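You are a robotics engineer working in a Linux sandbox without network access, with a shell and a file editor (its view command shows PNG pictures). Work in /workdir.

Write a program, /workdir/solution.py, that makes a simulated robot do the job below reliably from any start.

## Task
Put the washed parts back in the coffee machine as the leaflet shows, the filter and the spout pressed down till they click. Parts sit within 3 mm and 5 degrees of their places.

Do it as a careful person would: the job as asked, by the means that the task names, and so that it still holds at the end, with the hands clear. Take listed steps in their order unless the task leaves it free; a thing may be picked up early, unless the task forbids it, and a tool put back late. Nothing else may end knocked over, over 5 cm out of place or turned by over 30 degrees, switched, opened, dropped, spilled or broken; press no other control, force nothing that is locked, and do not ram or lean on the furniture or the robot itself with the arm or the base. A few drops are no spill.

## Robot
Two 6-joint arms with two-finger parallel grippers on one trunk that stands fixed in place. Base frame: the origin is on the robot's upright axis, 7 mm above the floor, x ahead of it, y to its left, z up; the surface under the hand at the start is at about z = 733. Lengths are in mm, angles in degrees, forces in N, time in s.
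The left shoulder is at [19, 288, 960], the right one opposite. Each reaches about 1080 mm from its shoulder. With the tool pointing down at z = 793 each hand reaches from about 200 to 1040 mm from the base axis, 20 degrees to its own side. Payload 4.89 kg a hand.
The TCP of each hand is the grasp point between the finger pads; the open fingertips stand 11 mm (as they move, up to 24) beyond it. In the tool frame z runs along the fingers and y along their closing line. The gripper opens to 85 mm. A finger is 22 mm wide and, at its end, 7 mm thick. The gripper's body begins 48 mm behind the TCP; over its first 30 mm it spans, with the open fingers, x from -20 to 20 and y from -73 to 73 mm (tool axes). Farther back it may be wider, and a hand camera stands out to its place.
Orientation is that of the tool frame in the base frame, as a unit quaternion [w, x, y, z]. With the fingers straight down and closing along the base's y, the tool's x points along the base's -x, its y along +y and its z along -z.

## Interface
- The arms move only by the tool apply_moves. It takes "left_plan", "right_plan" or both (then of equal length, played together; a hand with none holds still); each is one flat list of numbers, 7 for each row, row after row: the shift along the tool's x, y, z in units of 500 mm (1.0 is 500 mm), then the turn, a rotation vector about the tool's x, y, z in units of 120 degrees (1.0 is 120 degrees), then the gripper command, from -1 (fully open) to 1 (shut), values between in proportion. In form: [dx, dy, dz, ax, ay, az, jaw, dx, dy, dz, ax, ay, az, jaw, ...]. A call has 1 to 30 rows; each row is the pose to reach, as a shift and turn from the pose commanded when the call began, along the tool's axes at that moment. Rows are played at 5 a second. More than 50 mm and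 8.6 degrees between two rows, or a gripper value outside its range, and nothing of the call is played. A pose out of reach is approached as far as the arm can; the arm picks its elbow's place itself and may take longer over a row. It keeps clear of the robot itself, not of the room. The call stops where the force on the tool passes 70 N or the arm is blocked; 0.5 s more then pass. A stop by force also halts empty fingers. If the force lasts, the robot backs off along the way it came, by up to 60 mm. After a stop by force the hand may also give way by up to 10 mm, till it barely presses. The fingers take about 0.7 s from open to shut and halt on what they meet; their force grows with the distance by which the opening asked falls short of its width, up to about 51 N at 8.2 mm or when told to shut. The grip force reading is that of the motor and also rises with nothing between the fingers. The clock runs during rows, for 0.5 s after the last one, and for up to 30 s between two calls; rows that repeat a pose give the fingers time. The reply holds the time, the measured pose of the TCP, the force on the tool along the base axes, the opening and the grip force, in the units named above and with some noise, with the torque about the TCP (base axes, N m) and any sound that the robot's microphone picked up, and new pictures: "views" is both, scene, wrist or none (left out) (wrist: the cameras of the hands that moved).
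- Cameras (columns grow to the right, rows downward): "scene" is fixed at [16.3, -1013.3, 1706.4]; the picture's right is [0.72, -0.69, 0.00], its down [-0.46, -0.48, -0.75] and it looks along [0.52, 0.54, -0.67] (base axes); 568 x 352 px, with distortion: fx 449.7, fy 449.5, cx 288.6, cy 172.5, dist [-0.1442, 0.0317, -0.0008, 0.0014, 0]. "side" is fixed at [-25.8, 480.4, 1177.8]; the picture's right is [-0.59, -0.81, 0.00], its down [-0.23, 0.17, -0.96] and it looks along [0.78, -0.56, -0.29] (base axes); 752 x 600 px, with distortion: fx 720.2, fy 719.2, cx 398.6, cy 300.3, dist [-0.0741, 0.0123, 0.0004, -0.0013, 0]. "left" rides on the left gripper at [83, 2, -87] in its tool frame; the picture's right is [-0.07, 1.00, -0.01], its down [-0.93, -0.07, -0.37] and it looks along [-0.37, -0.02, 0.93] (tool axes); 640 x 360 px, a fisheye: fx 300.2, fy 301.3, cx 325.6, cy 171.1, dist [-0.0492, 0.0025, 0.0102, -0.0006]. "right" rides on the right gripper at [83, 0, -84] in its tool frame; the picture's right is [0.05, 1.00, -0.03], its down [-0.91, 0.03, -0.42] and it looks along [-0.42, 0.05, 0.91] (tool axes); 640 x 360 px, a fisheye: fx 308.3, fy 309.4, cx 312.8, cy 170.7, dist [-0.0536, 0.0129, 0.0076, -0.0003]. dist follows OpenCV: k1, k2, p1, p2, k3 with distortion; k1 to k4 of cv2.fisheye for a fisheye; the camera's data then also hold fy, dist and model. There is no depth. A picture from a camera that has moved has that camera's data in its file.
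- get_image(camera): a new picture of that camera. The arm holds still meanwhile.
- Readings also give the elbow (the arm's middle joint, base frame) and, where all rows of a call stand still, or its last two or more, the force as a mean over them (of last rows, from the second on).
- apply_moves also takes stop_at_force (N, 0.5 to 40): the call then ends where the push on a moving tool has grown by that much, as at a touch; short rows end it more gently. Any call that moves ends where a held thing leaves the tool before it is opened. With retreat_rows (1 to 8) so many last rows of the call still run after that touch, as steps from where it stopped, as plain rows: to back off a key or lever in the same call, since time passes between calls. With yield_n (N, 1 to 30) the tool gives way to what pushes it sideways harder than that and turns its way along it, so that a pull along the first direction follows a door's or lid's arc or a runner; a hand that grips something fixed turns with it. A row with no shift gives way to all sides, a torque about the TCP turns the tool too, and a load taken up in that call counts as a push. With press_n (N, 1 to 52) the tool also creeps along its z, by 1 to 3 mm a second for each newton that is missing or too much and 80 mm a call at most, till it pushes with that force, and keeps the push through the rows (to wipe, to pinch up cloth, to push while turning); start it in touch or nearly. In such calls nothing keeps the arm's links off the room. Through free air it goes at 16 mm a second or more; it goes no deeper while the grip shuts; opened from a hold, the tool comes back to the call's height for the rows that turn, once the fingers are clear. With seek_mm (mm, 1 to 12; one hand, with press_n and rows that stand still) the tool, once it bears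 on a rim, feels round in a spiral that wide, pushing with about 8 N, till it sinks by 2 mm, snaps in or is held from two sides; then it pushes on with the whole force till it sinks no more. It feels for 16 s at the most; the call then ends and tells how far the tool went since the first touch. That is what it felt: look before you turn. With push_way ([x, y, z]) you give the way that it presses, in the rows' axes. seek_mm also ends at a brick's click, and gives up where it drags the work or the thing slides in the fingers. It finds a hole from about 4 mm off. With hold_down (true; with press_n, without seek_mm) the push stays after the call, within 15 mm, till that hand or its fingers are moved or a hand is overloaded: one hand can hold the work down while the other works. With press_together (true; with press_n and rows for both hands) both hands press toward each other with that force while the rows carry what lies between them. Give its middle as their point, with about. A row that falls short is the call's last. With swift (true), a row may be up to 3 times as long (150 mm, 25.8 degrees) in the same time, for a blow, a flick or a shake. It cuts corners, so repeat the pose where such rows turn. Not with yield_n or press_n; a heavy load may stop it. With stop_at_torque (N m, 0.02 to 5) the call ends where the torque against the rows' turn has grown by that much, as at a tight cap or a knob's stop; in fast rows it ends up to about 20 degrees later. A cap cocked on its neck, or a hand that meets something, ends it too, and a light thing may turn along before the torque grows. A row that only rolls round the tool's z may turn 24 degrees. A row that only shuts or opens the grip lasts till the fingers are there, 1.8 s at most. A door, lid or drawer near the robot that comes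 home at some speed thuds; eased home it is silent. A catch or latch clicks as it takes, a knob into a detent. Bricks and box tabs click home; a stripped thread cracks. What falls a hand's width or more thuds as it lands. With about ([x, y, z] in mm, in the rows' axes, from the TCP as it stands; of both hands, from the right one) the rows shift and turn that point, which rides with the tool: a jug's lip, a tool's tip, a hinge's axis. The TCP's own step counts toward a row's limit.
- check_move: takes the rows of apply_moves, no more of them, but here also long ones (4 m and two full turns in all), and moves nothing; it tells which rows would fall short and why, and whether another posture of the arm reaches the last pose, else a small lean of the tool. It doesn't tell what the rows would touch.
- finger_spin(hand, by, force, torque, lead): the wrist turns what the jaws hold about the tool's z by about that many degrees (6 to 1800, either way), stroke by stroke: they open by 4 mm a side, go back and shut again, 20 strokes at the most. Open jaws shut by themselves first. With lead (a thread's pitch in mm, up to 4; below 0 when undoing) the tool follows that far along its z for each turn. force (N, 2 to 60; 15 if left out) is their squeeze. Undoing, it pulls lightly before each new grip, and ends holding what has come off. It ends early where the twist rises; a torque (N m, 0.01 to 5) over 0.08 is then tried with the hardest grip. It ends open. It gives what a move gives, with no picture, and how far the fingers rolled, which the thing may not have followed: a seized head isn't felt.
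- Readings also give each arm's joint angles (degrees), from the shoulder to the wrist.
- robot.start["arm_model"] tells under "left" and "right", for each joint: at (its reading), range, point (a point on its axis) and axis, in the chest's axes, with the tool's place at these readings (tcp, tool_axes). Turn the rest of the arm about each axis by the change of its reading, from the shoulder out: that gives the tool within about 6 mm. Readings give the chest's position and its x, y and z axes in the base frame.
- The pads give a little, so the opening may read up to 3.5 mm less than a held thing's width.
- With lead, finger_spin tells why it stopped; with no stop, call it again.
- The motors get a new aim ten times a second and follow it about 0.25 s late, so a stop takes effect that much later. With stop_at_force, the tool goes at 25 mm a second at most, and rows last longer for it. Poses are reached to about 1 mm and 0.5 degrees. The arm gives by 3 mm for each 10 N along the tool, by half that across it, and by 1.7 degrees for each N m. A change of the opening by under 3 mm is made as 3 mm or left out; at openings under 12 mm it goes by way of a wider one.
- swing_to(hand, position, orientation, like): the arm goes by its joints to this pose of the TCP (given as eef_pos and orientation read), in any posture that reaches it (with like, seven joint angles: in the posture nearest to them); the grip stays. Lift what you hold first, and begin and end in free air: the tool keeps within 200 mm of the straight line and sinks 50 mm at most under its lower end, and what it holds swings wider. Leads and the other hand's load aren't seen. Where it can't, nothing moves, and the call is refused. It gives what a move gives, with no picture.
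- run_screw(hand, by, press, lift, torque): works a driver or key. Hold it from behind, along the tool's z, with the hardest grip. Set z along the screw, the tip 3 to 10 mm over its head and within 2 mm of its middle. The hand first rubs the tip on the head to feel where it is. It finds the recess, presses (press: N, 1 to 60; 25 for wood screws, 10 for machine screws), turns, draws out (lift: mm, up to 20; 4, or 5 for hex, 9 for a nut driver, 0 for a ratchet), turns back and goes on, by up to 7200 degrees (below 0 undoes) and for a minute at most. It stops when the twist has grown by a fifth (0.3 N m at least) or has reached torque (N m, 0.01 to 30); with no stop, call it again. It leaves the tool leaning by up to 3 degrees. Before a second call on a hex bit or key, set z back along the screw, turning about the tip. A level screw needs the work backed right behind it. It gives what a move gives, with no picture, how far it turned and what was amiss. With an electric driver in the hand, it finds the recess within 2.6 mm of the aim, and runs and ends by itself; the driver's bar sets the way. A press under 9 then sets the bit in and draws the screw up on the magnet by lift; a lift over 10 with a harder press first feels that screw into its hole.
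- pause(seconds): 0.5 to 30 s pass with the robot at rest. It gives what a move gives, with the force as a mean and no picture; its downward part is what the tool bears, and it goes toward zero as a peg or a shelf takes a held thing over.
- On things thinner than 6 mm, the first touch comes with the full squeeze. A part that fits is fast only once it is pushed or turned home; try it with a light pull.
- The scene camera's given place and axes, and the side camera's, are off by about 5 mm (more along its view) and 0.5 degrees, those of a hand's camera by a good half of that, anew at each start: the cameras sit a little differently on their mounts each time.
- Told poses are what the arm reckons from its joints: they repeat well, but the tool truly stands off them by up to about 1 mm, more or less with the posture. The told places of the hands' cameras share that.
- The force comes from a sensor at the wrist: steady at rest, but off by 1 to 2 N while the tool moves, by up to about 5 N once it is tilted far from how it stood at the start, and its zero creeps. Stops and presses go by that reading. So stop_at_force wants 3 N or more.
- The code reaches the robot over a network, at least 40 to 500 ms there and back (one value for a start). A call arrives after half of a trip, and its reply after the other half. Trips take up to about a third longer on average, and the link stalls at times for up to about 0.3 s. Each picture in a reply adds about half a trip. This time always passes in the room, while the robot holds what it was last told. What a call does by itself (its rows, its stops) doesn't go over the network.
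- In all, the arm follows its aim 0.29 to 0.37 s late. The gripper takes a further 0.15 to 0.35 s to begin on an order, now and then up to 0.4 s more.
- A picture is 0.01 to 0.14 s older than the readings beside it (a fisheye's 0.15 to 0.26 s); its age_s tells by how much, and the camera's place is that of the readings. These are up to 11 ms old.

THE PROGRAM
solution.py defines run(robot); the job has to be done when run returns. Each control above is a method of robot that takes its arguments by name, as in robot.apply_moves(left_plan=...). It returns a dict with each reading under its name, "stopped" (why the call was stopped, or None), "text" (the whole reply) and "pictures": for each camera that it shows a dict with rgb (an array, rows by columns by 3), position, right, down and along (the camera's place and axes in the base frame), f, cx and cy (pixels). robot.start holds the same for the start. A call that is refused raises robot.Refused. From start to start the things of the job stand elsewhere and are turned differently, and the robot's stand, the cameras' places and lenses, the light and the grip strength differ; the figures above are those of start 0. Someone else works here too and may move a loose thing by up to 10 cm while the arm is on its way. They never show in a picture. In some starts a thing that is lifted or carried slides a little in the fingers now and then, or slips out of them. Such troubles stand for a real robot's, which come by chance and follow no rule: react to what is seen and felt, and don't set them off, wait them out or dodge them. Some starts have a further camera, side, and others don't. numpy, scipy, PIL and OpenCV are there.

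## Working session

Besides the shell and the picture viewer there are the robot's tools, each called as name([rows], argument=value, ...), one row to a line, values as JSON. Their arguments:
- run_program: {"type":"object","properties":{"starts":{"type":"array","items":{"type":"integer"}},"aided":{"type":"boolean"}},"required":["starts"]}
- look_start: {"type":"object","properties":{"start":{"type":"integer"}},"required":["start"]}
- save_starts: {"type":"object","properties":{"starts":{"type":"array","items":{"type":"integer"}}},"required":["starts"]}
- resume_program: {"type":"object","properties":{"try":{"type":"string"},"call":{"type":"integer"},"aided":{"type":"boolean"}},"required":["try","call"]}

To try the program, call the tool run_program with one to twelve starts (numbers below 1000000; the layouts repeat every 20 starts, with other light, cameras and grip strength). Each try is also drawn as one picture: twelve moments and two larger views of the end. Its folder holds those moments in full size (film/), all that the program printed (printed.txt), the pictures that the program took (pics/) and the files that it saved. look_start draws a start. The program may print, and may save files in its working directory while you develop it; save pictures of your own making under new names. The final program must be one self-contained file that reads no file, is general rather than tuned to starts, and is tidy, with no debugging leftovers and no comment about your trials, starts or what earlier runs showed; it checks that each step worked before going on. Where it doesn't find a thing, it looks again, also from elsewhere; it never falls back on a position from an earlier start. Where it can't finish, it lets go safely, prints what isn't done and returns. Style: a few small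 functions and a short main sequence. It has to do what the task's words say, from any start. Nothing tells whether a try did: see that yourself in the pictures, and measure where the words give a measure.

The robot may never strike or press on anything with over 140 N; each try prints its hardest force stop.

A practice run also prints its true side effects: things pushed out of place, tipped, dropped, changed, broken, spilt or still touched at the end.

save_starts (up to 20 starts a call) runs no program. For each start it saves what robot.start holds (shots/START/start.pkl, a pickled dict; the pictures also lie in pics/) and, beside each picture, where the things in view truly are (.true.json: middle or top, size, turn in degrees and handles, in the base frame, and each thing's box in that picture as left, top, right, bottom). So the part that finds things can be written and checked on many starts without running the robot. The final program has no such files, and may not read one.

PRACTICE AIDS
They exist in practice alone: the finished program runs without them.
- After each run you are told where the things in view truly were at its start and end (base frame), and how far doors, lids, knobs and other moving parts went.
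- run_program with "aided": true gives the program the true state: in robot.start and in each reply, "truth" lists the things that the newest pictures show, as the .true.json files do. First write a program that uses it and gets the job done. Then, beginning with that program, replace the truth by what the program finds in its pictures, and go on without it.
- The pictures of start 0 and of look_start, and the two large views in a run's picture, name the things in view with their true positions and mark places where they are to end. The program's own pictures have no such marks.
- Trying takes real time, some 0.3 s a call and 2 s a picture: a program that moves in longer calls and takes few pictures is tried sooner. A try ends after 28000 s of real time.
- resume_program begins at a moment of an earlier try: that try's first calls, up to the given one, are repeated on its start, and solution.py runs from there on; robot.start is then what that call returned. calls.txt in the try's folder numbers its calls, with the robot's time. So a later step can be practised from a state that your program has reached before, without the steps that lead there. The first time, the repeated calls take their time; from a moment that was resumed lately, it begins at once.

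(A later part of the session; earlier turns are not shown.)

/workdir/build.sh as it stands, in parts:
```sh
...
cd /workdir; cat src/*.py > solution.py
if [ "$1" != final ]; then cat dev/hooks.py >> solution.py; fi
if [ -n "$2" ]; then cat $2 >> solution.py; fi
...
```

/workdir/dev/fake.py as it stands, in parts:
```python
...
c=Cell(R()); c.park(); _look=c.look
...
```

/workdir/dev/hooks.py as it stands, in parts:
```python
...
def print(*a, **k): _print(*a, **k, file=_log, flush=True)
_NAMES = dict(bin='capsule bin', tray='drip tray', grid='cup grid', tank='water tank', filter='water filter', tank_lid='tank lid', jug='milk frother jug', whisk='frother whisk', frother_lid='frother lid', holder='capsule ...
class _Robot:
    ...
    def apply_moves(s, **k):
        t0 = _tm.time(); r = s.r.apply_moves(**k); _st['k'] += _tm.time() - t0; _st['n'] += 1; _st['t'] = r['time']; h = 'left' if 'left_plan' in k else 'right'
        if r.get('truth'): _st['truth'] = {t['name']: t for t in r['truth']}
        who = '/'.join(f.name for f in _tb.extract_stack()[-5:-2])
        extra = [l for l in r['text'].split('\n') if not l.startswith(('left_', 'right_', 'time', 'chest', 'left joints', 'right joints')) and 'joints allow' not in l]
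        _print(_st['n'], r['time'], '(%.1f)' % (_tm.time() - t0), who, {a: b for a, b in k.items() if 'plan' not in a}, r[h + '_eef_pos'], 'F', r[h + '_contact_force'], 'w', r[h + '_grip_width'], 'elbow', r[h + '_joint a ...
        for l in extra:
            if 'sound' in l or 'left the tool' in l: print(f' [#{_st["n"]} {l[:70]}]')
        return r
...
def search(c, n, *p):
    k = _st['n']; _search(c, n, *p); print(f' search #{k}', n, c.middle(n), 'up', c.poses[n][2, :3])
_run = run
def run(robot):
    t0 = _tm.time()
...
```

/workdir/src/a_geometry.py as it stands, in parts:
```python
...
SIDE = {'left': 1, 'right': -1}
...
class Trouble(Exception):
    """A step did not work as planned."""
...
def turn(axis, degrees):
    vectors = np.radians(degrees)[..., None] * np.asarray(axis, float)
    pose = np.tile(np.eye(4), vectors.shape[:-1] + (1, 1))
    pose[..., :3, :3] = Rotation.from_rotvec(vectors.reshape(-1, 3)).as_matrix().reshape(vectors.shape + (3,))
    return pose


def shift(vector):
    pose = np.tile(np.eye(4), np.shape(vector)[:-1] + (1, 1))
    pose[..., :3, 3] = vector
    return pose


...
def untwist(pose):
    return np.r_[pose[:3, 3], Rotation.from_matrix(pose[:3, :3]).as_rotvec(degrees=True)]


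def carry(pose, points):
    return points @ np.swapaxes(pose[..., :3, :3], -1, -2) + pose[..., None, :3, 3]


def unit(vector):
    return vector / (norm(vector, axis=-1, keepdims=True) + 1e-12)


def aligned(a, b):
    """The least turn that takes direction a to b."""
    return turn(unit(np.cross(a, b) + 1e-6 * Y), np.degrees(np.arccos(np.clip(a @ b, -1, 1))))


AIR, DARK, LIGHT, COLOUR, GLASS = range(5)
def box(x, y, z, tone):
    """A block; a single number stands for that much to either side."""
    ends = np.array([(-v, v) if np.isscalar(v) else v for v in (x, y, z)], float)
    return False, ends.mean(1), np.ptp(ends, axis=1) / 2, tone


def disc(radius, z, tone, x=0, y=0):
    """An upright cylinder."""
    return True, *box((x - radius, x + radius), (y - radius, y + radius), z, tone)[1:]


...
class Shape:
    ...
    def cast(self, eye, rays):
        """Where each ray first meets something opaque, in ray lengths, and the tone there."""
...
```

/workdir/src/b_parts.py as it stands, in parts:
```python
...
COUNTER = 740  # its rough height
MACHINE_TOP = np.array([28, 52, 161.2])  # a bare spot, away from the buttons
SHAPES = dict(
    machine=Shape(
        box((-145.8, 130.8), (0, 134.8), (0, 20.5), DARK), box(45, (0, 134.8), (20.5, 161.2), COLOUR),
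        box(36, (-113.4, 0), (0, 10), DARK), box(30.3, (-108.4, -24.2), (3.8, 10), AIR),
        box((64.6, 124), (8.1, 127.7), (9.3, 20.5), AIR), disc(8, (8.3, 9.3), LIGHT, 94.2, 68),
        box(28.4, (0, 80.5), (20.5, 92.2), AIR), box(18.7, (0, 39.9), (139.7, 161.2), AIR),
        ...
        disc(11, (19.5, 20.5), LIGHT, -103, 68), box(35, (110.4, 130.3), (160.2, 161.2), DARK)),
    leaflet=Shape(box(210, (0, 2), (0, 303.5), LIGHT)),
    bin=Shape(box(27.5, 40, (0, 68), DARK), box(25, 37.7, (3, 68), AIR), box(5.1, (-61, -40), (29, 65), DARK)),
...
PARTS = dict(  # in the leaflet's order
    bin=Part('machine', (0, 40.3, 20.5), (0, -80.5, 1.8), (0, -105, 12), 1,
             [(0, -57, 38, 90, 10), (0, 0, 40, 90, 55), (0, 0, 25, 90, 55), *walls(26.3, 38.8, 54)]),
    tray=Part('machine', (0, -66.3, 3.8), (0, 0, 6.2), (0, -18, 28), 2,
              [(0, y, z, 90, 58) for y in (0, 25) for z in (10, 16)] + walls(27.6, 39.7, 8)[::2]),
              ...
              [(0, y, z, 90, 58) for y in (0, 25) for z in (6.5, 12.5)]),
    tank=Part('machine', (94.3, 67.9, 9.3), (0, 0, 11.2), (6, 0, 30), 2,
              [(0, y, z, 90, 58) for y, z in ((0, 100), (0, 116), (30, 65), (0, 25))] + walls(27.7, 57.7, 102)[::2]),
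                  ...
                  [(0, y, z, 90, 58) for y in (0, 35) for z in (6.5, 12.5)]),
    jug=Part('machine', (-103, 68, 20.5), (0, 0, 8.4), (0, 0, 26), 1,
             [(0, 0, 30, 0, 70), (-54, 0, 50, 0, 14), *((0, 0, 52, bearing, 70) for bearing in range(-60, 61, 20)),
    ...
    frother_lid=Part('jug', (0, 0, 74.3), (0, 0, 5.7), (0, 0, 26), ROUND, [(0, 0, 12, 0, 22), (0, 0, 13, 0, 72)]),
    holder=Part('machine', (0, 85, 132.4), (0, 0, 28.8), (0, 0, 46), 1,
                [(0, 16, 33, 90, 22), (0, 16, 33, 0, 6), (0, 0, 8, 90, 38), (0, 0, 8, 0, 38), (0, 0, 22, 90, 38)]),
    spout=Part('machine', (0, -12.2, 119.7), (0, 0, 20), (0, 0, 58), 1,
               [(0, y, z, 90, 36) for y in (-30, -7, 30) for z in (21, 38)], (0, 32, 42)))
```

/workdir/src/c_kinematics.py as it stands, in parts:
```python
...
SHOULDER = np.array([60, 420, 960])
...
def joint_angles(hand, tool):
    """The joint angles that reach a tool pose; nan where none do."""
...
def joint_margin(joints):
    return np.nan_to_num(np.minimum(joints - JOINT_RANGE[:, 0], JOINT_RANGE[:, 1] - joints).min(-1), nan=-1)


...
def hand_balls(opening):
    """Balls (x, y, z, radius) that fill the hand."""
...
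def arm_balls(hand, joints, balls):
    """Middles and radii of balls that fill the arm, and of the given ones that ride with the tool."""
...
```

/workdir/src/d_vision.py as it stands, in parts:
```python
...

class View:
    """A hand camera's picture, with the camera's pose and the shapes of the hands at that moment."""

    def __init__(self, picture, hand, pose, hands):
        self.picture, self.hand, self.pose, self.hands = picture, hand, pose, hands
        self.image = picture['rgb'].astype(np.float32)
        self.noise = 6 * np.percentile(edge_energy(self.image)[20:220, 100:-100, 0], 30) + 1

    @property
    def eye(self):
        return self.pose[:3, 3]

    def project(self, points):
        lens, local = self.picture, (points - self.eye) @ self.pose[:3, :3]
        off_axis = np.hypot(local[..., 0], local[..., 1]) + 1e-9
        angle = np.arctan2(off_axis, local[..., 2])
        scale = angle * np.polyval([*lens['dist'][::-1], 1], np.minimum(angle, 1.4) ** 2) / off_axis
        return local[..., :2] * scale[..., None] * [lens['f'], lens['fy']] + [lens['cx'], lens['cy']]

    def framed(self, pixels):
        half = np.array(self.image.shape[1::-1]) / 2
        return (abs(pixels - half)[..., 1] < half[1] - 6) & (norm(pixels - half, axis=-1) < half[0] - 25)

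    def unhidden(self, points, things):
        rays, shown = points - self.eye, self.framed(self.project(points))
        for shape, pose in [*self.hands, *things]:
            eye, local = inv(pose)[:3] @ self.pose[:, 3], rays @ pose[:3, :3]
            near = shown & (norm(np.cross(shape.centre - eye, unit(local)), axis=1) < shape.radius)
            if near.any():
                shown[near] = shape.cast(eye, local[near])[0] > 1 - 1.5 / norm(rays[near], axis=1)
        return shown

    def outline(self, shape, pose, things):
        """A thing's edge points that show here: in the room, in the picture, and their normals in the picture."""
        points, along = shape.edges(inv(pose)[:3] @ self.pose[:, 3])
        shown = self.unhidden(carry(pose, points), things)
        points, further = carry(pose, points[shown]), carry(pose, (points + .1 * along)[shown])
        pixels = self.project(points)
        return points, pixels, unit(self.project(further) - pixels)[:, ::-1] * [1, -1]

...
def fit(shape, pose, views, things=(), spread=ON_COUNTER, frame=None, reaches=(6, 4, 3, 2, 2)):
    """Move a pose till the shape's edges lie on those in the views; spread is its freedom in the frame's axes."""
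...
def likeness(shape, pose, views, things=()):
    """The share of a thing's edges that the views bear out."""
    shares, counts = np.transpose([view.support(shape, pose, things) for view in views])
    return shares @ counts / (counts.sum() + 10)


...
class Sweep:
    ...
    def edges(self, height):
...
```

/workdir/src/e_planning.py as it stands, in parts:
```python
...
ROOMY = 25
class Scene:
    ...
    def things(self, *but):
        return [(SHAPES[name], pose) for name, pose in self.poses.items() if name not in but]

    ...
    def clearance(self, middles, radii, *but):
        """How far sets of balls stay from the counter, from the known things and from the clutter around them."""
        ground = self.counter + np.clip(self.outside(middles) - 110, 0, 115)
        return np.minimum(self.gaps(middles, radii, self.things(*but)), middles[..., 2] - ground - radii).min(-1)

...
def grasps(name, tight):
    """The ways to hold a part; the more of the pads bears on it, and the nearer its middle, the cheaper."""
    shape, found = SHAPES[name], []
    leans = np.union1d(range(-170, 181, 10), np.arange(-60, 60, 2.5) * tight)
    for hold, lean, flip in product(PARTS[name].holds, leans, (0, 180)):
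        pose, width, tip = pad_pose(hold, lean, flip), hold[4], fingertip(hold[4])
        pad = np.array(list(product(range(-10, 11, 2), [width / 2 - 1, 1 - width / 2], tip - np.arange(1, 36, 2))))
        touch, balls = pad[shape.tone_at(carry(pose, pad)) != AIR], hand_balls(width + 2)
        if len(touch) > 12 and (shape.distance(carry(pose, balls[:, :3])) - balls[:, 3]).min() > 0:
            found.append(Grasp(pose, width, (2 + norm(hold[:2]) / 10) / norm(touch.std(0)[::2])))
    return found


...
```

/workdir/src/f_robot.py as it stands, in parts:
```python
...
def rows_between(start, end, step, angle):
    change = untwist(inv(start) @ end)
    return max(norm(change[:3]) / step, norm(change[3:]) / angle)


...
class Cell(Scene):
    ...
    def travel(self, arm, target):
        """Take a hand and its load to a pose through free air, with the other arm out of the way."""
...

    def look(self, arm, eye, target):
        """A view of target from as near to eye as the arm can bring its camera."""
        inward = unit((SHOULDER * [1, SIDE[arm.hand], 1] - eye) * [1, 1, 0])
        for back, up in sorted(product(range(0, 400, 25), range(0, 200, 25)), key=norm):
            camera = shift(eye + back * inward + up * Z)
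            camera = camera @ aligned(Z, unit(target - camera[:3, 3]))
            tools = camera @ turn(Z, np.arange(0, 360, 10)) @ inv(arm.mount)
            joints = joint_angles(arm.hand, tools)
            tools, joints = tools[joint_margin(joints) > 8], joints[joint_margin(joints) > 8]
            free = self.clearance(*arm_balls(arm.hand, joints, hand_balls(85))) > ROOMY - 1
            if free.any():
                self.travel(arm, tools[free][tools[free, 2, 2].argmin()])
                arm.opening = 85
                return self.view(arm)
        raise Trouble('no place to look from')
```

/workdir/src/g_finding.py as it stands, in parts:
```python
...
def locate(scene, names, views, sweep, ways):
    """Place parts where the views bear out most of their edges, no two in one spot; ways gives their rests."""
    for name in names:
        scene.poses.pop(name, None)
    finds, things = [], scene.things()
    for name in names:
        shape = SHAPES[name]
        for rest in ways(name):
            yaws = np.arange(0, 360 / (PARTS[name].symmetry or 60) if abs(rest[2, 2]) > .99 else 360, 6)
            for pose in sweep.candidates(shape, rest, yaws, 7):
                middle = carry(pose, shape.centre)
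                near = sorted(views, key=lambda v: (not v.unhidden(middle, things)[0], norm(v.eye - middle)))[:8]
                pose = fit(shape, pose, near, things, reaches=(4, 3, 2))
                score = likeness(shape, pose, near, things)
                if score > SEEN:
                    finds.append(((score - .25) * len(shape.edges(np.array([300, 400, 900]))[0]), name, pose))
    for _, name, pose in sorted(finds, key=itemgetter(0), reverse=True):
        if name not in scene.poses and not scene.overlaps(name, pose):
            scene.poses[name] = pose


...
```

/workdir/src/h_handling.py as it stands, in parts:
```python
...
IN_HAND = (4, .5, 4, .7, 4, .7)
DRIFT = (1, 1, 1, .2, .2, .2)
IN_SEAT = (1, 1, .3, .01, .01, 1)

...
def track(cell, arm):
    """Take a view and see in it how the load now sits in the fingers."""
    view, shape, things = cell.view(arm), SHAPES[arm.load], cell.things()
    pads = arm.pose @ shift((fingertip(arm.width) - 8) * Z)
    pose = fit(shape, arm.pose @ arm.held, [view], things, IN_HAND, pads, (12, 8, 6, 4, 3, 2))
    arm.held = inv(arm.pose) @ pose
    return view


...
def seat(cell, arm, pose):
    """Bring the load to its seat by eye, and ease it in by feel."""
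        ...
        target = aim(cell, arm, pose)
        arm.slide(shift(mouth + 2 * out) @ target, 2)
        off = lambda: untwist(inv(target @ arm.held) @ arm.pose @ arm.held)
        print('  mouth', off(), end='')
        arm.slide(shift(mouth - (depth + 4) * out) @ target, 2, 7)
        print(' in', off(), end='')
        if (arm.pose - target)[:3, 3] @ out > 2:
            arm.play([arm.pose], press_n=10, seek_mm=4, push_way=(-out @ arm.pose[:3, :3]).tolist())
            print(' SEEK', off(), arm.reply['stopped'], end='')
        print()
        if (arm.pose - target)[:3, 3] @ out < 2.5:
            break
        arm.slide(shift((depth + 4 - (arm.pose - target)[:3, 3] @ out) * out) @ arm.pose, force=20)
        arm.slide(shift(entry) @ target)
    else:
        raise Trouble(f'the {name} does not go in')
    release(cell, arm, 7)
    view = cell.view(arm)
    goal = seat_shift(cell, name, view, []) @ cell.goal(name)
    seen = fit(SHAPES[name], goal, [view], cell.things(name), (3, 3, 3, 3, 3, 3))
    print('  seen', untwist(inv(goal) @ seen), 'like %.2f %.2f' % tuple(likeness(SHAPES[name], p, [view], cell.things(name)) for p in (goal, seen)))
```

View /workdir/pics/a.png

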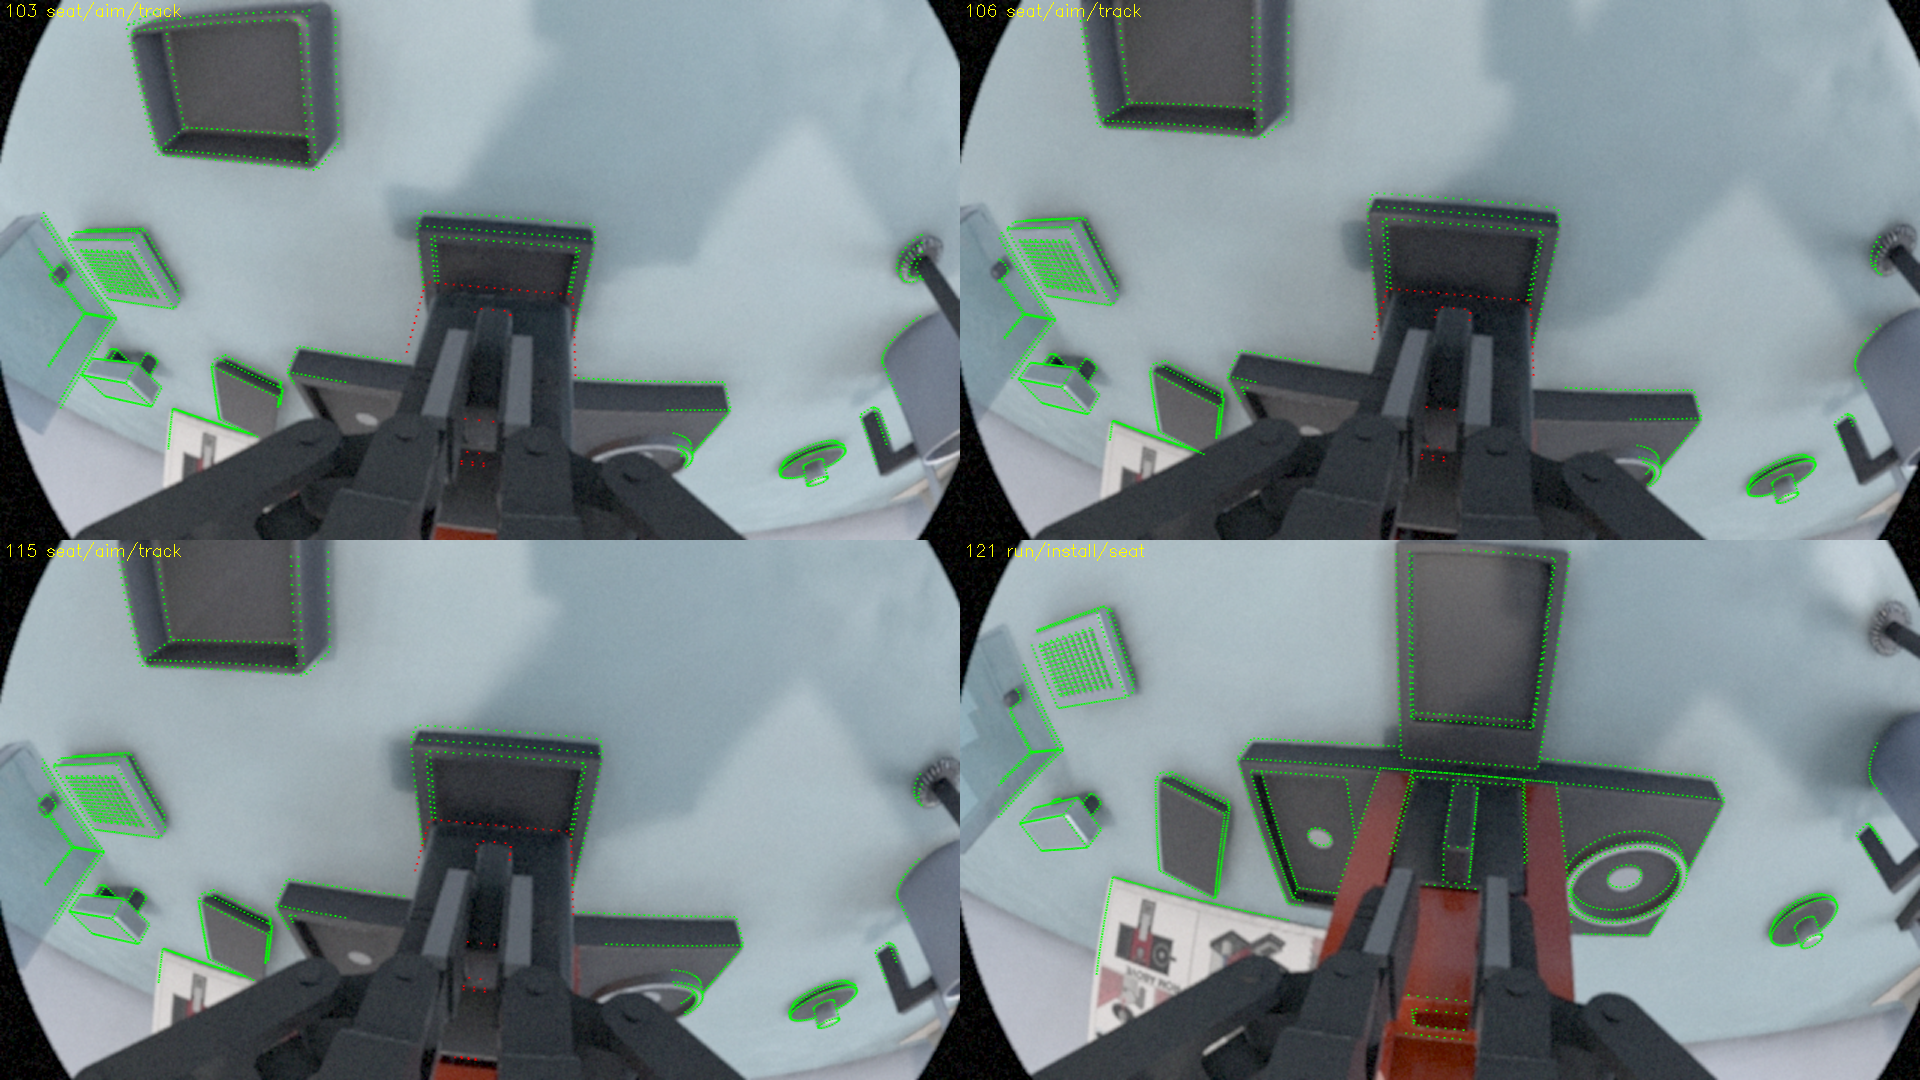

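```bash
cd /workdir
python3 - <<'E'
def sub(f,a,b):
    s=open(f).read(); assert a in s,(f,a); open(f,'w').write(s.replace(a,b))
f='src/b_parts.py'
s=open(f).read(); i=s.index("        box((-145.8"); j=s.index("    leaflet=")
open(f,'w').write(s[:i]+"""        box((-145.8, 130.8), (0, 134.8), (.5, 21.4), DARK), box(45, (0, 134.8), (21.4, 162), COLOUR),
        box(36, (-113.4, 0), (.5, 11), DARK), box(30.3, (-108.4, -24.2), (6, 11), AIR),
        box((64.6, 124), (8.1, 127.7), (10, 21.4), AIR), disc(8, (9, 10), LIGHT, 94.2, 68),
        box(28.4, (0, 80.5), (21.4, 93), AIR), box(18.7, (0, 39.9), (140.5, 162), AIR),
        box(10.3, (11.5, 28.3), (120, 140.5), AIR), box(19.5, (65.5, 104.5), (133.2, 162), AIR),
        disc(39.6, (21.4, 29.7), LIGHT, -103, 68), disc(35.6, (21.4, 29.7), AIR, -103, 68),
        disc(11, (20.4, 21.4), LIGHT, -103, 68), box(35, (110.4, 130.3), (161, 162), DARK)),
"""+s[j:])
sub(f,"[28, 52, 161.2]","[28, 52, 162]")
sub(f,"(0, 40.3, 20.5), (0, -80.5, 1.8)","(0, 39.8, 22), (0, -80, 1.2)")
sub(f,"(0, -66.3, 3.8), (0, 0, 6.2)","(0, -66.3, 6), (0, 0, 6)")
sub(f,"(94.3, 67.9, 9.3), (0, 0, 11.2)","(94.3, 67.9, 10), (0, 0, 12)")
sub(f,"(-103, 68, 20.5), (0, 0, 8.4)","(-103, 68, 22), (0, 0, 8)")
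sub(f,"(0, 85, 132.4), (0, 0, 28.8)","(0, 85, 133), (0, 0, 29)")
sub(f,"(0, -12.2, 119.7)","(0, -12.2, 120.5)")
f='src/e_planning.py'
sub(f,"len(touch) > 12 and","len(touch) > 22 and")
sub(f,"(2 + norm(hold[:2]) / 10) / norm(touch.std(0)[::2])))","(2 + norm(hold[:2]) / 10) / norm(touch.std(0)[::2]) + 30 / len(touch)))")
f='src/f_robot.py'
s=open(f).read(); i=s.index("    def look(self")
open(f,'w').write(s[:i]+'''    def stance(self, arm, eye, target):
        """A free tool pose at which the hand's camera looks from eye to target, or None."""
        tools = shift(eye) @ aligned(Z, unit(target - eye)) @ turn(Z, np.arange(0, 360, 10)) @ inv(arm.mount)
        joints = joint_angles(arm.hand, tools)
        tools, joints = tools[joint_margin(joints) > 8], joints[joint_margin(joints) > 8]
        tools = tools[self.clearance(*arm_balls(arm.hand, joints, hand_balls(85))) > ROOMY - 1]
        return min(tools, key=itemgetter((2, 2)), default=None)

    def view_from(self, arm, tool):
        self.travel(arm, tool)
        arm.opening = 85
        return self.view(arm)

    def look(self, arm, eye, target):
        """A view of target from as near to eye as the arm can bring its camera."""
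        inward = unit((SHOULDER * [1, SIDE[arm.hand], 1] - eye) * [1, 1, 0])
        for back, up in sorted(product(range(0, 400, 25), range(0, 200, 25)), key=norm):
            tool = self.stance(arm, eye + back * inward + up * Z, target)
            if tool is not None:
                return self.view_from(arm, tool)
        raise Trouble('no place to look from')

    def look_round(self, arm, points, distance, count, *but):
        """Views of some points, from directions that show many of them and differ widely."""
        middle, choices = points.mean(0), []
        for bearing, slant, further in product(range(0, 360, 30), (15, 35, 55), (1, 1.4, 2)):
            way = (turn(Z, bearing) @ turn(Y, slant))[:3, 2]
            tool = self.stance(arm, middle + further * distance * way, middle)
            if tool is not None:
                shown = in_sight(middle + further * distance * way, points, self.things(*but)).mean()
                choices.append((way, tool, (shown + .1) / further))
        ways, tools, merits = map(np.array, zip(*choices))
        novelty = 1
        for _ in range(count):
            novelty = np.minimum(novelty, norm(ways - unit((arm.pose @ arm.mount)[:3, 3] - middle), axis=1))
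            effort = np.array([rows_between(arm.pose, tool, 46, 7.8) for tool in tools])
            yield self.view_from(arm, tools[(merits * novelty / (40 + effort)).argmax()])


''')
f='src/d_vision.py'
s=open(f).read(); i=s.index("    def unhidden"); j=s.index("    def outline")
open(f,'w').write(s[:i]+'''    def unhidden(self, points, things):
        shown = self.framed(self.project(points))
        shown[shown] = in_sight(self.eye, points[shown], [*self.hands, *things])
        return shown

'''+s[j:])
sub(f,"class View:",'''def in_sight(eye, points, things):
    """Which points no thing hides from eye."""
    shown = np.ones(len(points), bool)
    for shape, pose in things:
        start, rays = carry(inv(pose), eye)[0], (points - eye) @ pose[:3, :3]
        near = shown & (norm(np.cross(shape.centre - start, unit(rays)), axis=1) < shape.radius)
        if near.any():
            shown[near] = shape.cast(start, rays[near])[0] > 1 - 1.5 / norm(rays[near], axis=1)
    return shown


class View:''')
f='src/g_finding.py'
sub(f,"len(shape.edges(np.array([300, 400, 900]))[0])","len(shape.edges(inv(rest)[:3] @ [300, 400, 900, 1])[0])")
f='src/h_handling.py'
sub(f,"DRIFT = (1, 1, 1, .2, .2, .2)","DRIFT = (.2, .2, .12, .02, .02, .02)\nFIRM = (.15, .15, .08, .1, .1, .1)")
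sub(f,"IN_SEAT = (1, 1, .3, .01, .01, 1)","IN_SEAT = (.15, .15, .02, .01, .01, .1)")
sub(f,"""    pose = fit(shape, arm.pose @ arm.held, [view], things, IN_HAND, pads, (12, 8, 6, 4, 3, 2))
    arm.held = inv(arm.pose) @ pose
""","""    firm = fit(shape, arm.pose @ arm.held, [view], things, FIRM, pads, (4, 3, 2))
    slid = fit(shape, arm.pose @ arm.held, [view], things, IN_HAND, pads, (12, 8, 6, 4, 3, 2))
    gain = likeness(shape, slid, [view], things) - likeness(shape, firm, [view], things)
    arm.held = inv(arm.pose) @ (slid if gain > .12 else firm)
""")
sub(f,"(arm.pose - target)[:3, 3] @ out < 2.5:","(arm.pose - target)[:3, 3] @ out < np.clip(depth / 2, 2.5, 4):")
sub(f,"arm.reply['stopped'], end='')","str(arm.reply['stopped'])[29:60], end='')")
s=open(f).read(); i=s.index("    view = cell.view(arm)\n    goal =")
open(f,'w').write(s[:i]+'''    inspect(cell, arm, name)


def inspect(cell, arm, name):
    """See from three sides how a part truly lies in its seat."""
    shape, goal, machine = SHAPES[name], cell.goal(name), cell.poses['machine']
    views = [cell.view(arm), *cell.look_round(arm, carry(goal, shape.points), 170, 2, name)]
    for view in views:
        view.pose = machine @ inv(fit(SHAPES['machine'], machine, [view], cell.things('machine'), DRIFT, view.pose)) @ view.pose
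    seen = fit(shape, goal, views, cell.things(name), (1, 1, 1, 1, 1, 1))
    print('  seen', untwist(inv(goal) @ seen), 'like %.2f %.2f' % tuple(likeness(shape, p, views, cell.things(name)) for p in (goal, seen)))
''')
f='dev/hooks.py'
sub(f,"if 'sound' in l or 'left the tool' in l: print(f' [#{_st[\"n\"]} {l[:70]}]')","if 'heard' in l or 'left the tool' in l or 'its limit' in l: print(f' [#{_st[\"n\"]} {l[:60]}]')")
sub(f,"_run = run\n","""def _err(n, P):
    t = _st['truth'].get(_NAMES[n])
    if not t: return ''
    return f"ERR {(carry(P, SHAPES[n].centre)[0] - t['centre']) @ P[:3, :3]} tilt {np.degrees(np.arccos(np.clip(P[2, 2], -1, 1))):.0f}/{t['tilt']}"
_track = track
def track(c, a, *p):
    v = _track(c, a, *p); print(f'  #{_st["n"]}', _err(a.load, a.pose @ a.held), end=''); return v
_inspect = inspect
def inspect(c, a, n):
    r = _inspect(c, a, n); print('  goal', _err(n, c.goal(n))); return r
_survey = survey
def survey(c):
    _survey(c); print('survey', _err('machine', c.poses['machine']), 'counter %.1f' % c.counter, 'missing', set(SHAPES) - set(c.poses))
_run = run
""")
sub(f,"'up', c.poses[n][2, :3])","'up', c.poses[n][2, :3], _err(n, c.poses[n]))")
E
./build.sh && cd dev && OMP_NUM_THREADS=1 python3 fake.py 1; (OMP_NUM_THREADS=1 python3 p1.py 0 1 2 3 4 5 6 7 8 9 > /tmp/a.txt &  OMP_NUM_THREADS=1 python3 p1.py 10 11 12 13 14 15 16 17 18 19 > /tmp/b.txt; wait); cat /tmp/a.txt /tmp/b.txt
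```

```text
[0. 0. 0.][0. 0. 0.][0. 0. 0.][0. 0. 0.][0. 0. 0.][0. 0. 0.][0. 0. 0.][0. 0. 0.][0. 0. 0.][0. 0. 0.][0. 0. 0.][0. 0. 0.][0. 0. 0.][0. 0. 0.]35 63.0
0 filter:R34/40>50(0,1)R13/0(1,2) holder:L38/0(1,1)R6/10(3,3) 8
1 bin:L3/30(6,6)R10/10(0,7) filter:R34/40>50(2,4)R13/0(1,2) 6
2 filter:L34/30>60(6,6)R13/20(3,3) 4
3 filter:R34/30>60(3,2)R13/0(0,3) 4
4 filter:R34/40>50(2,2)R13/20(3,2) 4
5 bin:L55/0(2,3)L10/10(0,1) filter:*R13/15>1(0,2)*R34/20>70(2,2)R13/0(3,3) jug:R70/10(6,6)R5/20(5,5) 12
6 bin:R55/10(5,6)R10/10(1,6) filter:R34/40>50(1,2)R13/0(1,2) 6
7 tank:*L3/32>33(5,5) filter:R34/40>50(2,3)R13/20(3,2) 5
8 filter:R34/50>40(3,3)R13/10(0,2) holder:L38/50(6,5)R6/20(3,3) spout:L36/10(0,1)R36/0(2,2) 6
9 bin:L3/20(5,6)R10/10(2,6) filter:*R34/0>1(0,0)R34/20>70(2,2)R13/0(0,2) holder:L38/0(0,0)R6/20(2,2) 15
10 filter:R34/50>40(3,3)R13/20(0,3) 7
11 filter:*L34/45(1,1)*R13/23(4,3) 10
12 filter:R13/30>60(6,8)R13/10(3,4) 5
13 filter:R34/30>60(2,1)R13/20(1,2) 5
14 filter:R34/40>50(1,2)R13/0(2,2) jug:L70/50(5,6)R5/20(6,6) whisk:*R12/25(4,4) 11
15 bin:L55/0(0,0)R10/10(5,5) filter:R34/40>50(1,1)R13/10(1,2) spout:L36/0(0,0)R36/0(2,2) 5
16 filter:R34/40>50(2,3)R13/10(3,2) 5
17 filter:R34/40>50(2,3)R13/20(2,3) jug:L70/30(0,1)L70/0(0,1) 4
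18 filter:R34/40>50(2,3)R13/0(2,2) holder:L38/20(0,1)R6/10(1,3) 4
19 filter:R34/40>50(7,8)R13/0(2,2) jug:R70/0(5,6)L70/20(1,0) 7
```

run_program(starts=[0,4,5,6], aided=true)

```text
start 0: the program ran to its end; ended at 1476 s after 518 calls; force stops 0; side effects: none; picture: runs/018_start0/film.png
truly, at the start (base frame, mm): capsule bin middle [942.0, 127.0, 767.0], turned -46.0 degrees; drip tray middle [763.0, 252.0, 744.0], turned -70.0 degrees; cup grid middle [817.0, -532.0, 741.0], turned 84.0 degrees; water tank middle [828.0, -393.0, 796.0], turned -56.0 degrees; tank lid middle [657.0, -397.0, 741.0], turned 66.0 degrees; milk frother jug middle [684.0, 35.0, 773.0], turned -7.0 degrees; frother whisk middle [612.0, -113.0, 766.0], turned -9.0 degrees; frother lid middle [704.0, -281.0, 748.0], turned 121.0 degrees; capsule holder middle [824.0, 107.0, 759.0], turned 56.0 degrees; water filter middle [631.0, -544.0, 750.0], turned 121.0 degrees; coffee spout middle [727.0, 128.0, 754.0], turned 82.0 degrees
truly, at the end (base frame, mm): capsule bin middle [837.0, -114.0, 789.0], turned -99.0 degrees; drip tray middle [742.0, -99.0, 750.0], turned -100.0 degrees; cup grid middle [742.0, -98.0, 763.0], turned 79.0 degrees; water tank middle [860.0, -213.0, 806.0], turned -99.0 degrees; tank lid middle [860.0, -213.0, 870.0], turned 81.0 degrees; milk frother jug middle [894.0, -3.0, 795.0], turned -98.0 degrees; frother whisk middle [892.0, -20.0, 792.0], turned -160.0 degrees; frother lid middle [892.0, -20.0, 844.0], turned -105.0 degrees; capsule holder middle [892.0, -123.0, 891.0], turned -100.0 degrees; water filter middle [860.0, -213.0, 801.0], turned -108.0 degrees; coffee spout middle [796.0, -108.0, 874.0], turned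 -99.0 degrees

start 4: the program ran to its end; ended at 1338 s after 457 calls; force stops 1, the hardest at 75 N; side effects: coffee spout on the floor; picture: runs/018_start4/film.png
truly, at the start (base frame, mm): capsule bin middle [634.0, 244.0, 773.0], turned -6.0 degrees; drip tray middle [777.0, -328.0, 750.0], turned -95.0 degrees; cup grid middle [718.0, -221.0, 747.0], turned 137.0 degrees; water tank middle [872.0, -196.0, 802.0], turned -70.0 degrees; tank lid middle [906.0, -325.0, 747.0], turned -135.0 degrees; milk frother jug middle [965.0, 288.0, 779.0], turned -35.0 degrees; frother whisk middle [883.0, 433.0, 772.0], turned 139.0 degrees; frother lid middle [664.0, 396.0, 754.0], turned -61.0 degrees; capsule holder middle [789.0, 315.0, 765.0], turned -7.0 degrees; water filter middle [664.0, -86.0, 756.0], turned 80.0 degrees; coffee spout middle [650.0, 90.0, 760.0], turned 2.0 degrees; orange tin lid middle [694.0, 572.0, 746.0], turned -108.0 degrees; caddy handle middle [938.0, 594.0, 799.0], turned -126.0 degrees
truly, at the end (base frame, mm):

start 5: the program ran to its end; ended at 1505 s after 500 calls; force stops 0; side effects: none; picture: runs/018_start5/film.png
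truly, at the start (base frame, mm): capsule bin middle [960.0, 328.0, 778.0], turned 20.0 degrees; drip tray middle [725.0, -258.0, 755.0], turned 147.0 degrees; cup grid middle [848.0, 365.0, 751.0], turned -134.0 degrees; water tank middle [888.0, -491.0, 806.0], turned 27.0 degrees; tank lid middle [738.0, -401.0, 751.0], turned 32.0 degrees; milk frother jug middle [702.0, 107.0, 784.0], turned 8.0 degrees; frother whisk middle [870.0, 210.0, 777.0], turned -159.0 degrees; frother lid middle [893.0, -343.0, 759.0], turned -115.0 degrees; capsule holder middle [730.0, 350.0, 770.0], turned -166.0 degrees; water filter middle [970.0, -254.0, 761.0], turned -76.0 degrees; coffee spout middle [712.0, 213.0, 765.0], turned 55.0 degrees; orange tin lid middle [798.0, 487.0, 751.0], turned -84.0 degrees; coffee machine middle [851.0, -30.0, 825.0], turned -145.0 degrees; blue tin lid middle [724.0, 579.0, 751.0], turned -90.0 degrees
truly, at the end (base frame, mm): capsule bin middle [861.0, -49.0, 800.0], turned -144.0 degrees; drip tray middle [806.0, 27.0, 761.0], turned 36.0 degrees; cup grid middle [806.0, 27.0, 773.0], turned -144.0 degrees; water tank middle [808.0, -136.0, 816.0], turned 36.0 degrees; tank lid middle [738.0, -401.0, 751.0], turned 32.0 degrees; milk frother jug middle [980.0, -10.0, 806.0], turned -142.0 degrees; frother whisk middle [966.0, -21.0, 803.0], turned 147.0 degrees; frother lid middle [963.0, -21.0, 858.0], turned -105.0 degrees; capsule holder middle [836.0, 317.0, 763.0], turned 71.0 degrees; water filter middle [970.0, -254.0, 761.0], turned -76.0 degrees; coffee spout middle [665.0, 287.0, 762.0], turned 50.0 degrees

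start 6: the program ran to its end; ended at 1166 s after 434 calls; force stops 0; side effects: none; picture: runs/018_start6/film.png
truly, at the start (base frame, mm): capsule bin middle [963.0, -194.0, 769.0], turned 61.0 degrees; drip tray middle [473.0, -842.0, 746.0], turned 153.0 degrees; cup grid middle [539.0, -579.0, 743.0], turned -158.0 degrees; water tank middle [527.0, -457.0, 798.0], turned -32.0 degrees; tank lid middle [623.0, -694.0, 743.0], turned 153.0 degrees; milk frother jug middle [879.0, -35.0, 775.0], turned -22.0 degrees; frother whisk middle [843.0, -188.0, 768.0], turned -1.0 degrees; frother lid middle [668.0, -248.0, 750.0], turned 141.0 degrees; capsule holder middle [645.0, -342.0, 761.0], turned 151.0 degrees; water filter middle [379.0, -698.0, 752.0], turned -167.0 degrees; coffee spout middle [922.0, -360.0, 756.0], turned -177.0 degrees; coffee machine middle [718.0, -498.0, 816.0], turned -86.0 degrees
truly, at the end (base frame, mm): capsule bin middle [736.0, -504.0, 791.0], turned -86.0 degrees; drip tray middle [641.0, -510.0, 752.0], turned 94.0 degrees; cup grid middle [641.0, -510.0, 765.0], turned 94.0 degrees; water tank middle [781.0, -596.0, 808.0], turned -86.0 degrees; tank lid middle [781.0, -596.0, 872.0], turned -87.0 degrees; milk frother jug middle [767.0, -384.0, 797.0], turned -86.0 degrees; frother whisk middle [769.0, -400.0, 794.0], turned 57.0 degrees; frother lid middle [768.0, -401.0, 847.0], turned 135.0 degrees; capsule holder middle [792.0, -501.0, 893.0], turned -86.0 degrees; water filter middle [781.0, -596.0, 803.0], turned -116.0 degrees; coffee spout middle [696.0, -507.0, 876.0], turned -86.0 degrees; coffee machine middle [718.0, -498.0, 816.0], turned -86.0 degrees
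```

```bash
cd /workdir; awk 'NR%10==0' /tmp/mon.txt | tr '\n' ';'; cat > dev/lg.sh <<'E'
#!/bin/bash
sed -E 's/\[ +/[/g; s/ +\]/]/g; s/ +/ /g; s/-0\.([] ])/0\1/g; s/([0-9])\.([] ])/\1\2/g; s/([ [-])0\./\1./g' /workdir/runs/$1/log.txt | cut -c1-${2:-240}
E
chmod +x dev/lg.sh; echo; dev/lg.sh 018_start0
```

```text
02:04:30 869 0.49 4;02:09:30 901 0.24 4;02:14:30 906 0.33 4;02:19:30 641 0.30 4;
survey ERR [0 .6 0] tilt 0/0 counter 732.7 missing set()
#37 t101 bin left w10 tilt 10>10 [849 -117 755]
 #48 ERR [.1 2.6 -.2] tilt 0/0 hand [0 0 0 0 0 0] seat [0 .1 .1 0 0 0] like .46
 #51 ERR [-.9 3.2 -.3] tilt 0/0 hand [0 0 0 0 0 0] seat [-.1 .3 .2 0 0 0] like .44
 mouth [.5 -82 1.4 -.1 -.1 -.2] in [-.7 2.3 1.6 .1 .4 .1]
row 1 steps farther than a row can; nothing moved
#60 t192 bin right w10 tilt 13>13 [849 -117 755]
row 1 steps farther than a row can; nothing moved
#61 t194 bin right w10 tilt 13>13 [849 -117 755]
no clear way
 #73 ERR [.2 .7 .8] tilt 4/8#76 t233 bin right w10 tilt 13>13 [849 -117 755]
no clear way
 #86 ERR [.1 .9 6.5] tilt 2/9#89 t261 bin right w10 tilt 13>13 [849 -117 755]
no clear way
 #99 ERR [.8 3.8 8.6] tilt 0/9#102 t288 bin right w10 tilt 13>13 [849 -117 755]
no clear way
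 #112 ERR [-.5 2.5 9.6] tilt 1/10#115 t315 bin right w10 tilt 13>13 [849 -117 755]
no clear way
 #125 ERR [-.4 4 8.3] tilt 0/9GIVEN UP bin
#128 t344 tray left w58 tilt 0>0 [744 -100 739]
 #139 ERR [.5 .8 4.7] tilt 0/0 hand [0 0 0 0 0 0] seat [0 0 0 0 0 0] like .41
 #142 ERR [.1 1 5.3] tilt 0/0 hand [0 0 0 0 0 0] seat [0 -.1 -.1 0 0 0] like .36
 mouth [.4 -.2 8.7 -.3 -.5 -.3] in [.3 0 5.4 -.2 .1 .3] SEEK [-1.1 -.1 5.1 .5 .1 -.3] it sank and bears again, or is
 #148 ERR [.2 1.1 4.1] tilt 0/1 hand [0 0 0 0 0 0] seat [0 -.1 0 0 0 0] like .43
 #151 ERR [.5 1.2 4.5] tilt 0/0 hand [0 0 0 0 0 0] seat [0 -.1 0 0 0 0] like .48
 mouth [-.3 .2 8.6 -.1 .1 -.2] in [-.2 .5 5.1 .1 .2 0] SEEK [-.2 -.6 4.1 .4 -.2 -.6] 
 #157 ERR [-.4 -.6 .6] tilt 2/1 hand [.2 .5 3.1 -.2 2.6 -.5] seat [0 -.2 -.1 0 0 0] like .50
 #160 ERR [-.5 1.2 -1] tilt 1/1 hand [-1.7 .3 1.6 -.3 -.3 .1] seat [0 0 0 0 0 0] like .61
 mouth [-.2 .3 8.5 .3 -.5 .3] in [-1.3 .4 3 -.3 -.1 -.3] SEEK [-2.4 -.5 -.9 -.4 .3 .3] it sank and bears again, or is
 seen [.2 -1.2 .5 .6 -.6 .1] like .50 .55
 goal ERR [1.7 2.7 -.3] tilt 0/0
#171 t473 grid right w58 tilt 0>0 [744 -100 754]
 #182 ERR [.5 3.4 -.8] tilt 0/0 hand [.2 .1 0 0 0 0] seat [0 0 0 0 0 0] like .54
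 #185 ERR [.6 3.8 -.3] tilt 0/0 hand [0 0 0 0 0 0] seat [0 0 0 0 0 0] like .55
 mouth [.5 0 9.7 .2 -.3 .1] in [.7 -.4 7 -.2 .1 0] SEEK [2 -2.9 6.1 -.4 .1 .6] 
 #191 ERR [-.1 3.5 -.6] tilt 0/1 hand [-.1 0 0 0 0 0] seat [0 0 0 0 0 0] like .56
 #194 ERR [.6 -.8 -1.1] tilt 5/2 hand [-5.4 -.1 5.4 -.4 4.4 .1] seat [0 0 0 0 0 0] like .73
 mouth [.6 -.5 9.4 0 -.1 -.2] in [.3 .3 3.6 0 -.1 -.2] SEEK [1.5 1.9 .7 1.9 .6 -1.8] : it sank and bears again, or i
 seen [-1.2 -.1 -1.4 .8 -.8 -.9] like .39 .60
 goal ERR [1.7 2.7 -1.8] tilt 0/0
#204 t584 tank right w3 tilt 0>0 [862 -215 743]
 #214 ERR [.6 2.1 -.2] tilt 0/0 hand [0 .1 0 0 0 0] seat [-.9 -.3 .1 0 0 0] like .44
 #217 ERR [-.3 1.9 -.5] tilt 0/0 hand [0 .2 0 -.1 0 .1] seat [-.4 -.4 -.1 0 0 0] like .53
 mouth [-.4 .8 14.2 .3 .1 -.1] in [-.5 .2 -.1 .1 .1 -.1]
the right arm was held up
#223 t632 tank right w3 tilt 0>0 [862 -215 743]
the right arm was held up
#224 t639 tank right w3 tilt 0>0 [862 -215 743]
 #234 ERR [-.6 2.1 -.6] tilt 0/0 hand [0 .1 0 0 0 0] seat [-.7 -.5 0 0 0 0] like .48
 #237 ERR [-.6 2 -.7] tilt 0/0 hand [0 .1 0 -.1 0 0] seat [-.4 -.4 -.1 0 0 0] like .53
 mouth [-.3 -.4 13.6 .1 .1 .4] in [-.7 .2 .1 .1 .2 0]
the right arm was held up
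#243 t682 tank right w3 tilt 0>0 [862 -215 743]
the right arm was held up
#244 t688 tank right w3 tilt 0>0 [862 -215 743]
 #254 ERR [.4 2 -.4] tilt 0/0 hand [0 .1 0 0 0 0] seat [-.6 -.4 0 0 0 0] like .47
 #257 ERR [-.3 2 -.6] tilt 0/0 hand [0 .1 0 -.1 0 0] seat [-.5 -.3 0 0 0 0] like .50
 mouth [.4 -.6 13.4 -.1 -.2 0] in [0 -.4 .1 0 -.2 -.1]
the right arm was held up
#265 t737 tank right w3 tilt 0>0 [862 -215 743]
 #275 ERR [-.5 .6 -.5] tilt 0/0 hand [.1 0 0 .1 0 0] seat [-.7 -.5 0 0 0 0] like .49
 #278 ERR [-.7 .8 -1.1] tilt 0/0 hand [0 -.1 0 .1 0 0] seat [-.5 -.3 0 0 0 0] like .54
 mouth [.3 -.4 14 -.2 -.1 -.2] in [-.7 -.6 -.1 -.1 .2 .2]
the right arm was held up
#284 t786 tank right w3 tilt 0>0 [862 -215 743]
the right arm was held up
GIVEN UP tank
#285 t792 filter right w34 tilt 30>60 [850 -410 733]
the filter is not where it was
 search #287 filter [660.1 -627.1 749.6] up [-.7 -.7 0] ERR [.3 .2 -.1] tilt 90/90
#297 t824 filter right w34 tilt 30>60 [850 -425 733]
 #307 ERR [-.7 -.3 -2.7] tilt 0/0#311 t861 filter right w13 tilt 0>0 [861 -213 746]
 #321 ERR [.1 .3 -.9] tilt 0/0 hand [0 0 0 0 0 0] seat [-.3 0 .1 0 0 0] like .58
 #324 ERR [.1 -.5 -.5] tilt 0/0 hand [0 0 0 0 0 0] seat [-.2 0 0 0 0 0] like .56
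 mouth [.1 0 13.8 .2 -.1 .2] in [-.1 -.1 2.5 -.2 0 -.2] SEEK [.1 -.1 1.7 -.3 .3 -.8] 
 seen [.4 -.5 1.3 .2 -.2 0] like .57 .68
 goal ERR [.4 1.2 -2.4] tilt 0/0
 [#337 heard: snap]
 pressed 1.1866026134383674
#338 t952 tank_lid right w58 tilt 0>0 [861 -214 861]
 #348 ERR [.2 -1.4 -3.1] tilt 0/0 hand [-1.9 .2 7.5 -.1 0 0] seat [.2 .4 -.1 0 0 0] like .65
 #351 ERR [.7 -1.7 -2.5] tilt 0/1 hand [0 0 0 0 0 0] seat [.5 .2 .1 0 0 0] like .63
 mouth [-.2 .1 8.9 .1 0 .2] in [.4 -.2 -1.3 -.2 .3 -.2]
 seen [-.7 -.6 .1 .1 0 0] like .53 .59
 goal ERR [.6 1.2 -1.9] tilt 0/0
#360 t1004 jug left w70 tilt 10>10 [893 -20 755]
 #371 ERR [-.2 .8 -.7] tilt 0/0 hand [-.1 .3 0 0 0 0] seat [-.2 -.2 -.2 0 0 0] like .79
 #374 ERR [.4 1.2 -.1] tilt 0/0 hand [-.1 .2 0 0 0 0] seat [-.3 -.2 -.2 0 0 0] like .79
 mouth [.3 .1 10.5 0 -.2 .1] in [-.4 -.3 0 -.1 .1 0]
 seen [-.2 -1.1 .3 .1 .1 .7] like .60 .77
 goal ERR [.5 1.2 -.3] tilt 0/0
#384 t1073 whisk right w12 tilt 10>10 [893 -20 758]
 #396 ERR [-.7 0 .2] tilt 0/0 hand [0 0 0 0 0 0] seat [0 0 0 0 0 0] like .46
 #399 ERR [-.6 -.1 -.1] tilt 0/0 hand [0 0 0 0 0 0] seat [0 .1 0 0 0 0] like .42
 mouth [-.5 .4 14.4 .2 .3 0] in [.3 -.5 .6 0 -.3 0]
 seen [-.3 -1 -.2 -.1 .2 0] like .45 .48
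 goal ERR [-.3 1.4 -.8] tilt 0/0
#409 t1143 frother_lid right w22 tilt 10>10 [893 -20 829]
 #421 ERR [0 .4 -.3] tilt 0/0 hand [0 0 0 0 0 0] seat [.1 -.1 -.1 0 0 0] like .48
 #424 ERR [.7 .6 -.7] tilt 0/0 hand [0 0 0 0 0 0] seat [0 0 0 0 0 0] like .50
 mouth [-.3 -.5 7.6 -.1 -.1 .1] in [.2 -.9 3 -.2 .3 -.3] SEEK [4.6 2.1 .5 -.7 -.6 .3] 
 seen [.3 -1.7 -.9 -.5 0 0] like .55 .72
 goal ERR [-.3 1.4 0] tilt 0/0
#435 t1229 holder left w38 tilt 0>0 [727 27 733]
 #446 ERR [-3.2 -.3 -1.9] tilt 4/1#450 t1274 holder right w6 tilt 10>10 [894 -124 866]
 #461 ERR [-1.1 0 -1.1] tilt 0/0 hand [0 -.1 0 0 0 0] seat [-.2 .1 .1 0 0 0] like .63
 #464 ERR [-.8 -.4 -.3] tilt 0/0 hand [0 0 0 0 0 0] seat [-.2 0 .1 0 0 0] like .67
 mouth [-.2 -.4 31.5 -.4 0 -.1] in [-.8 -.8 27 -.2 -.1 0] SEEK [-1.8 -1.8 -1.3 .4 0 -1.1] : it sank and bears again, or i
 seen [-.1 -1.9 -.5 .3 -.1 -.6] like .46 .70
 goal ERR [1.1 1.9 .7] tilt 0/0
 search #474 spout [727.7 128.7 753.7] up [0 0 1] ERR [.7 -.6 -.3] tilt 0/0
#485 t1373 spout right w36 tilt 0>0 [798 -109 853]
 #496 ERR [-.9 1.6 .1] tilt 0/1 hand [0 0 0 0 0 0] seat [-.3 -.4 -.2 0 0 0] like .62
 #499 ERR [-.3 1.3 -.4] tilt 0/1 hand [0 .1 0 0 0 0] seat [-.3 -.2 -.1 0 0 0] like .55
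 mouth [-.7 0 21.6 .1 .2 .1] in [-.7 .4 .8 .1 0 .1]
 seen [-.2 .4 -.2 1.2 .1 .1] like .62 .59
 goal ERR [.5 1.9 -.8] tilt 0/2
 [#513 heard: snap]
 pressed -.31745599263922486
calls 516 sim 1476.1 real 1289 in calls 1194
```

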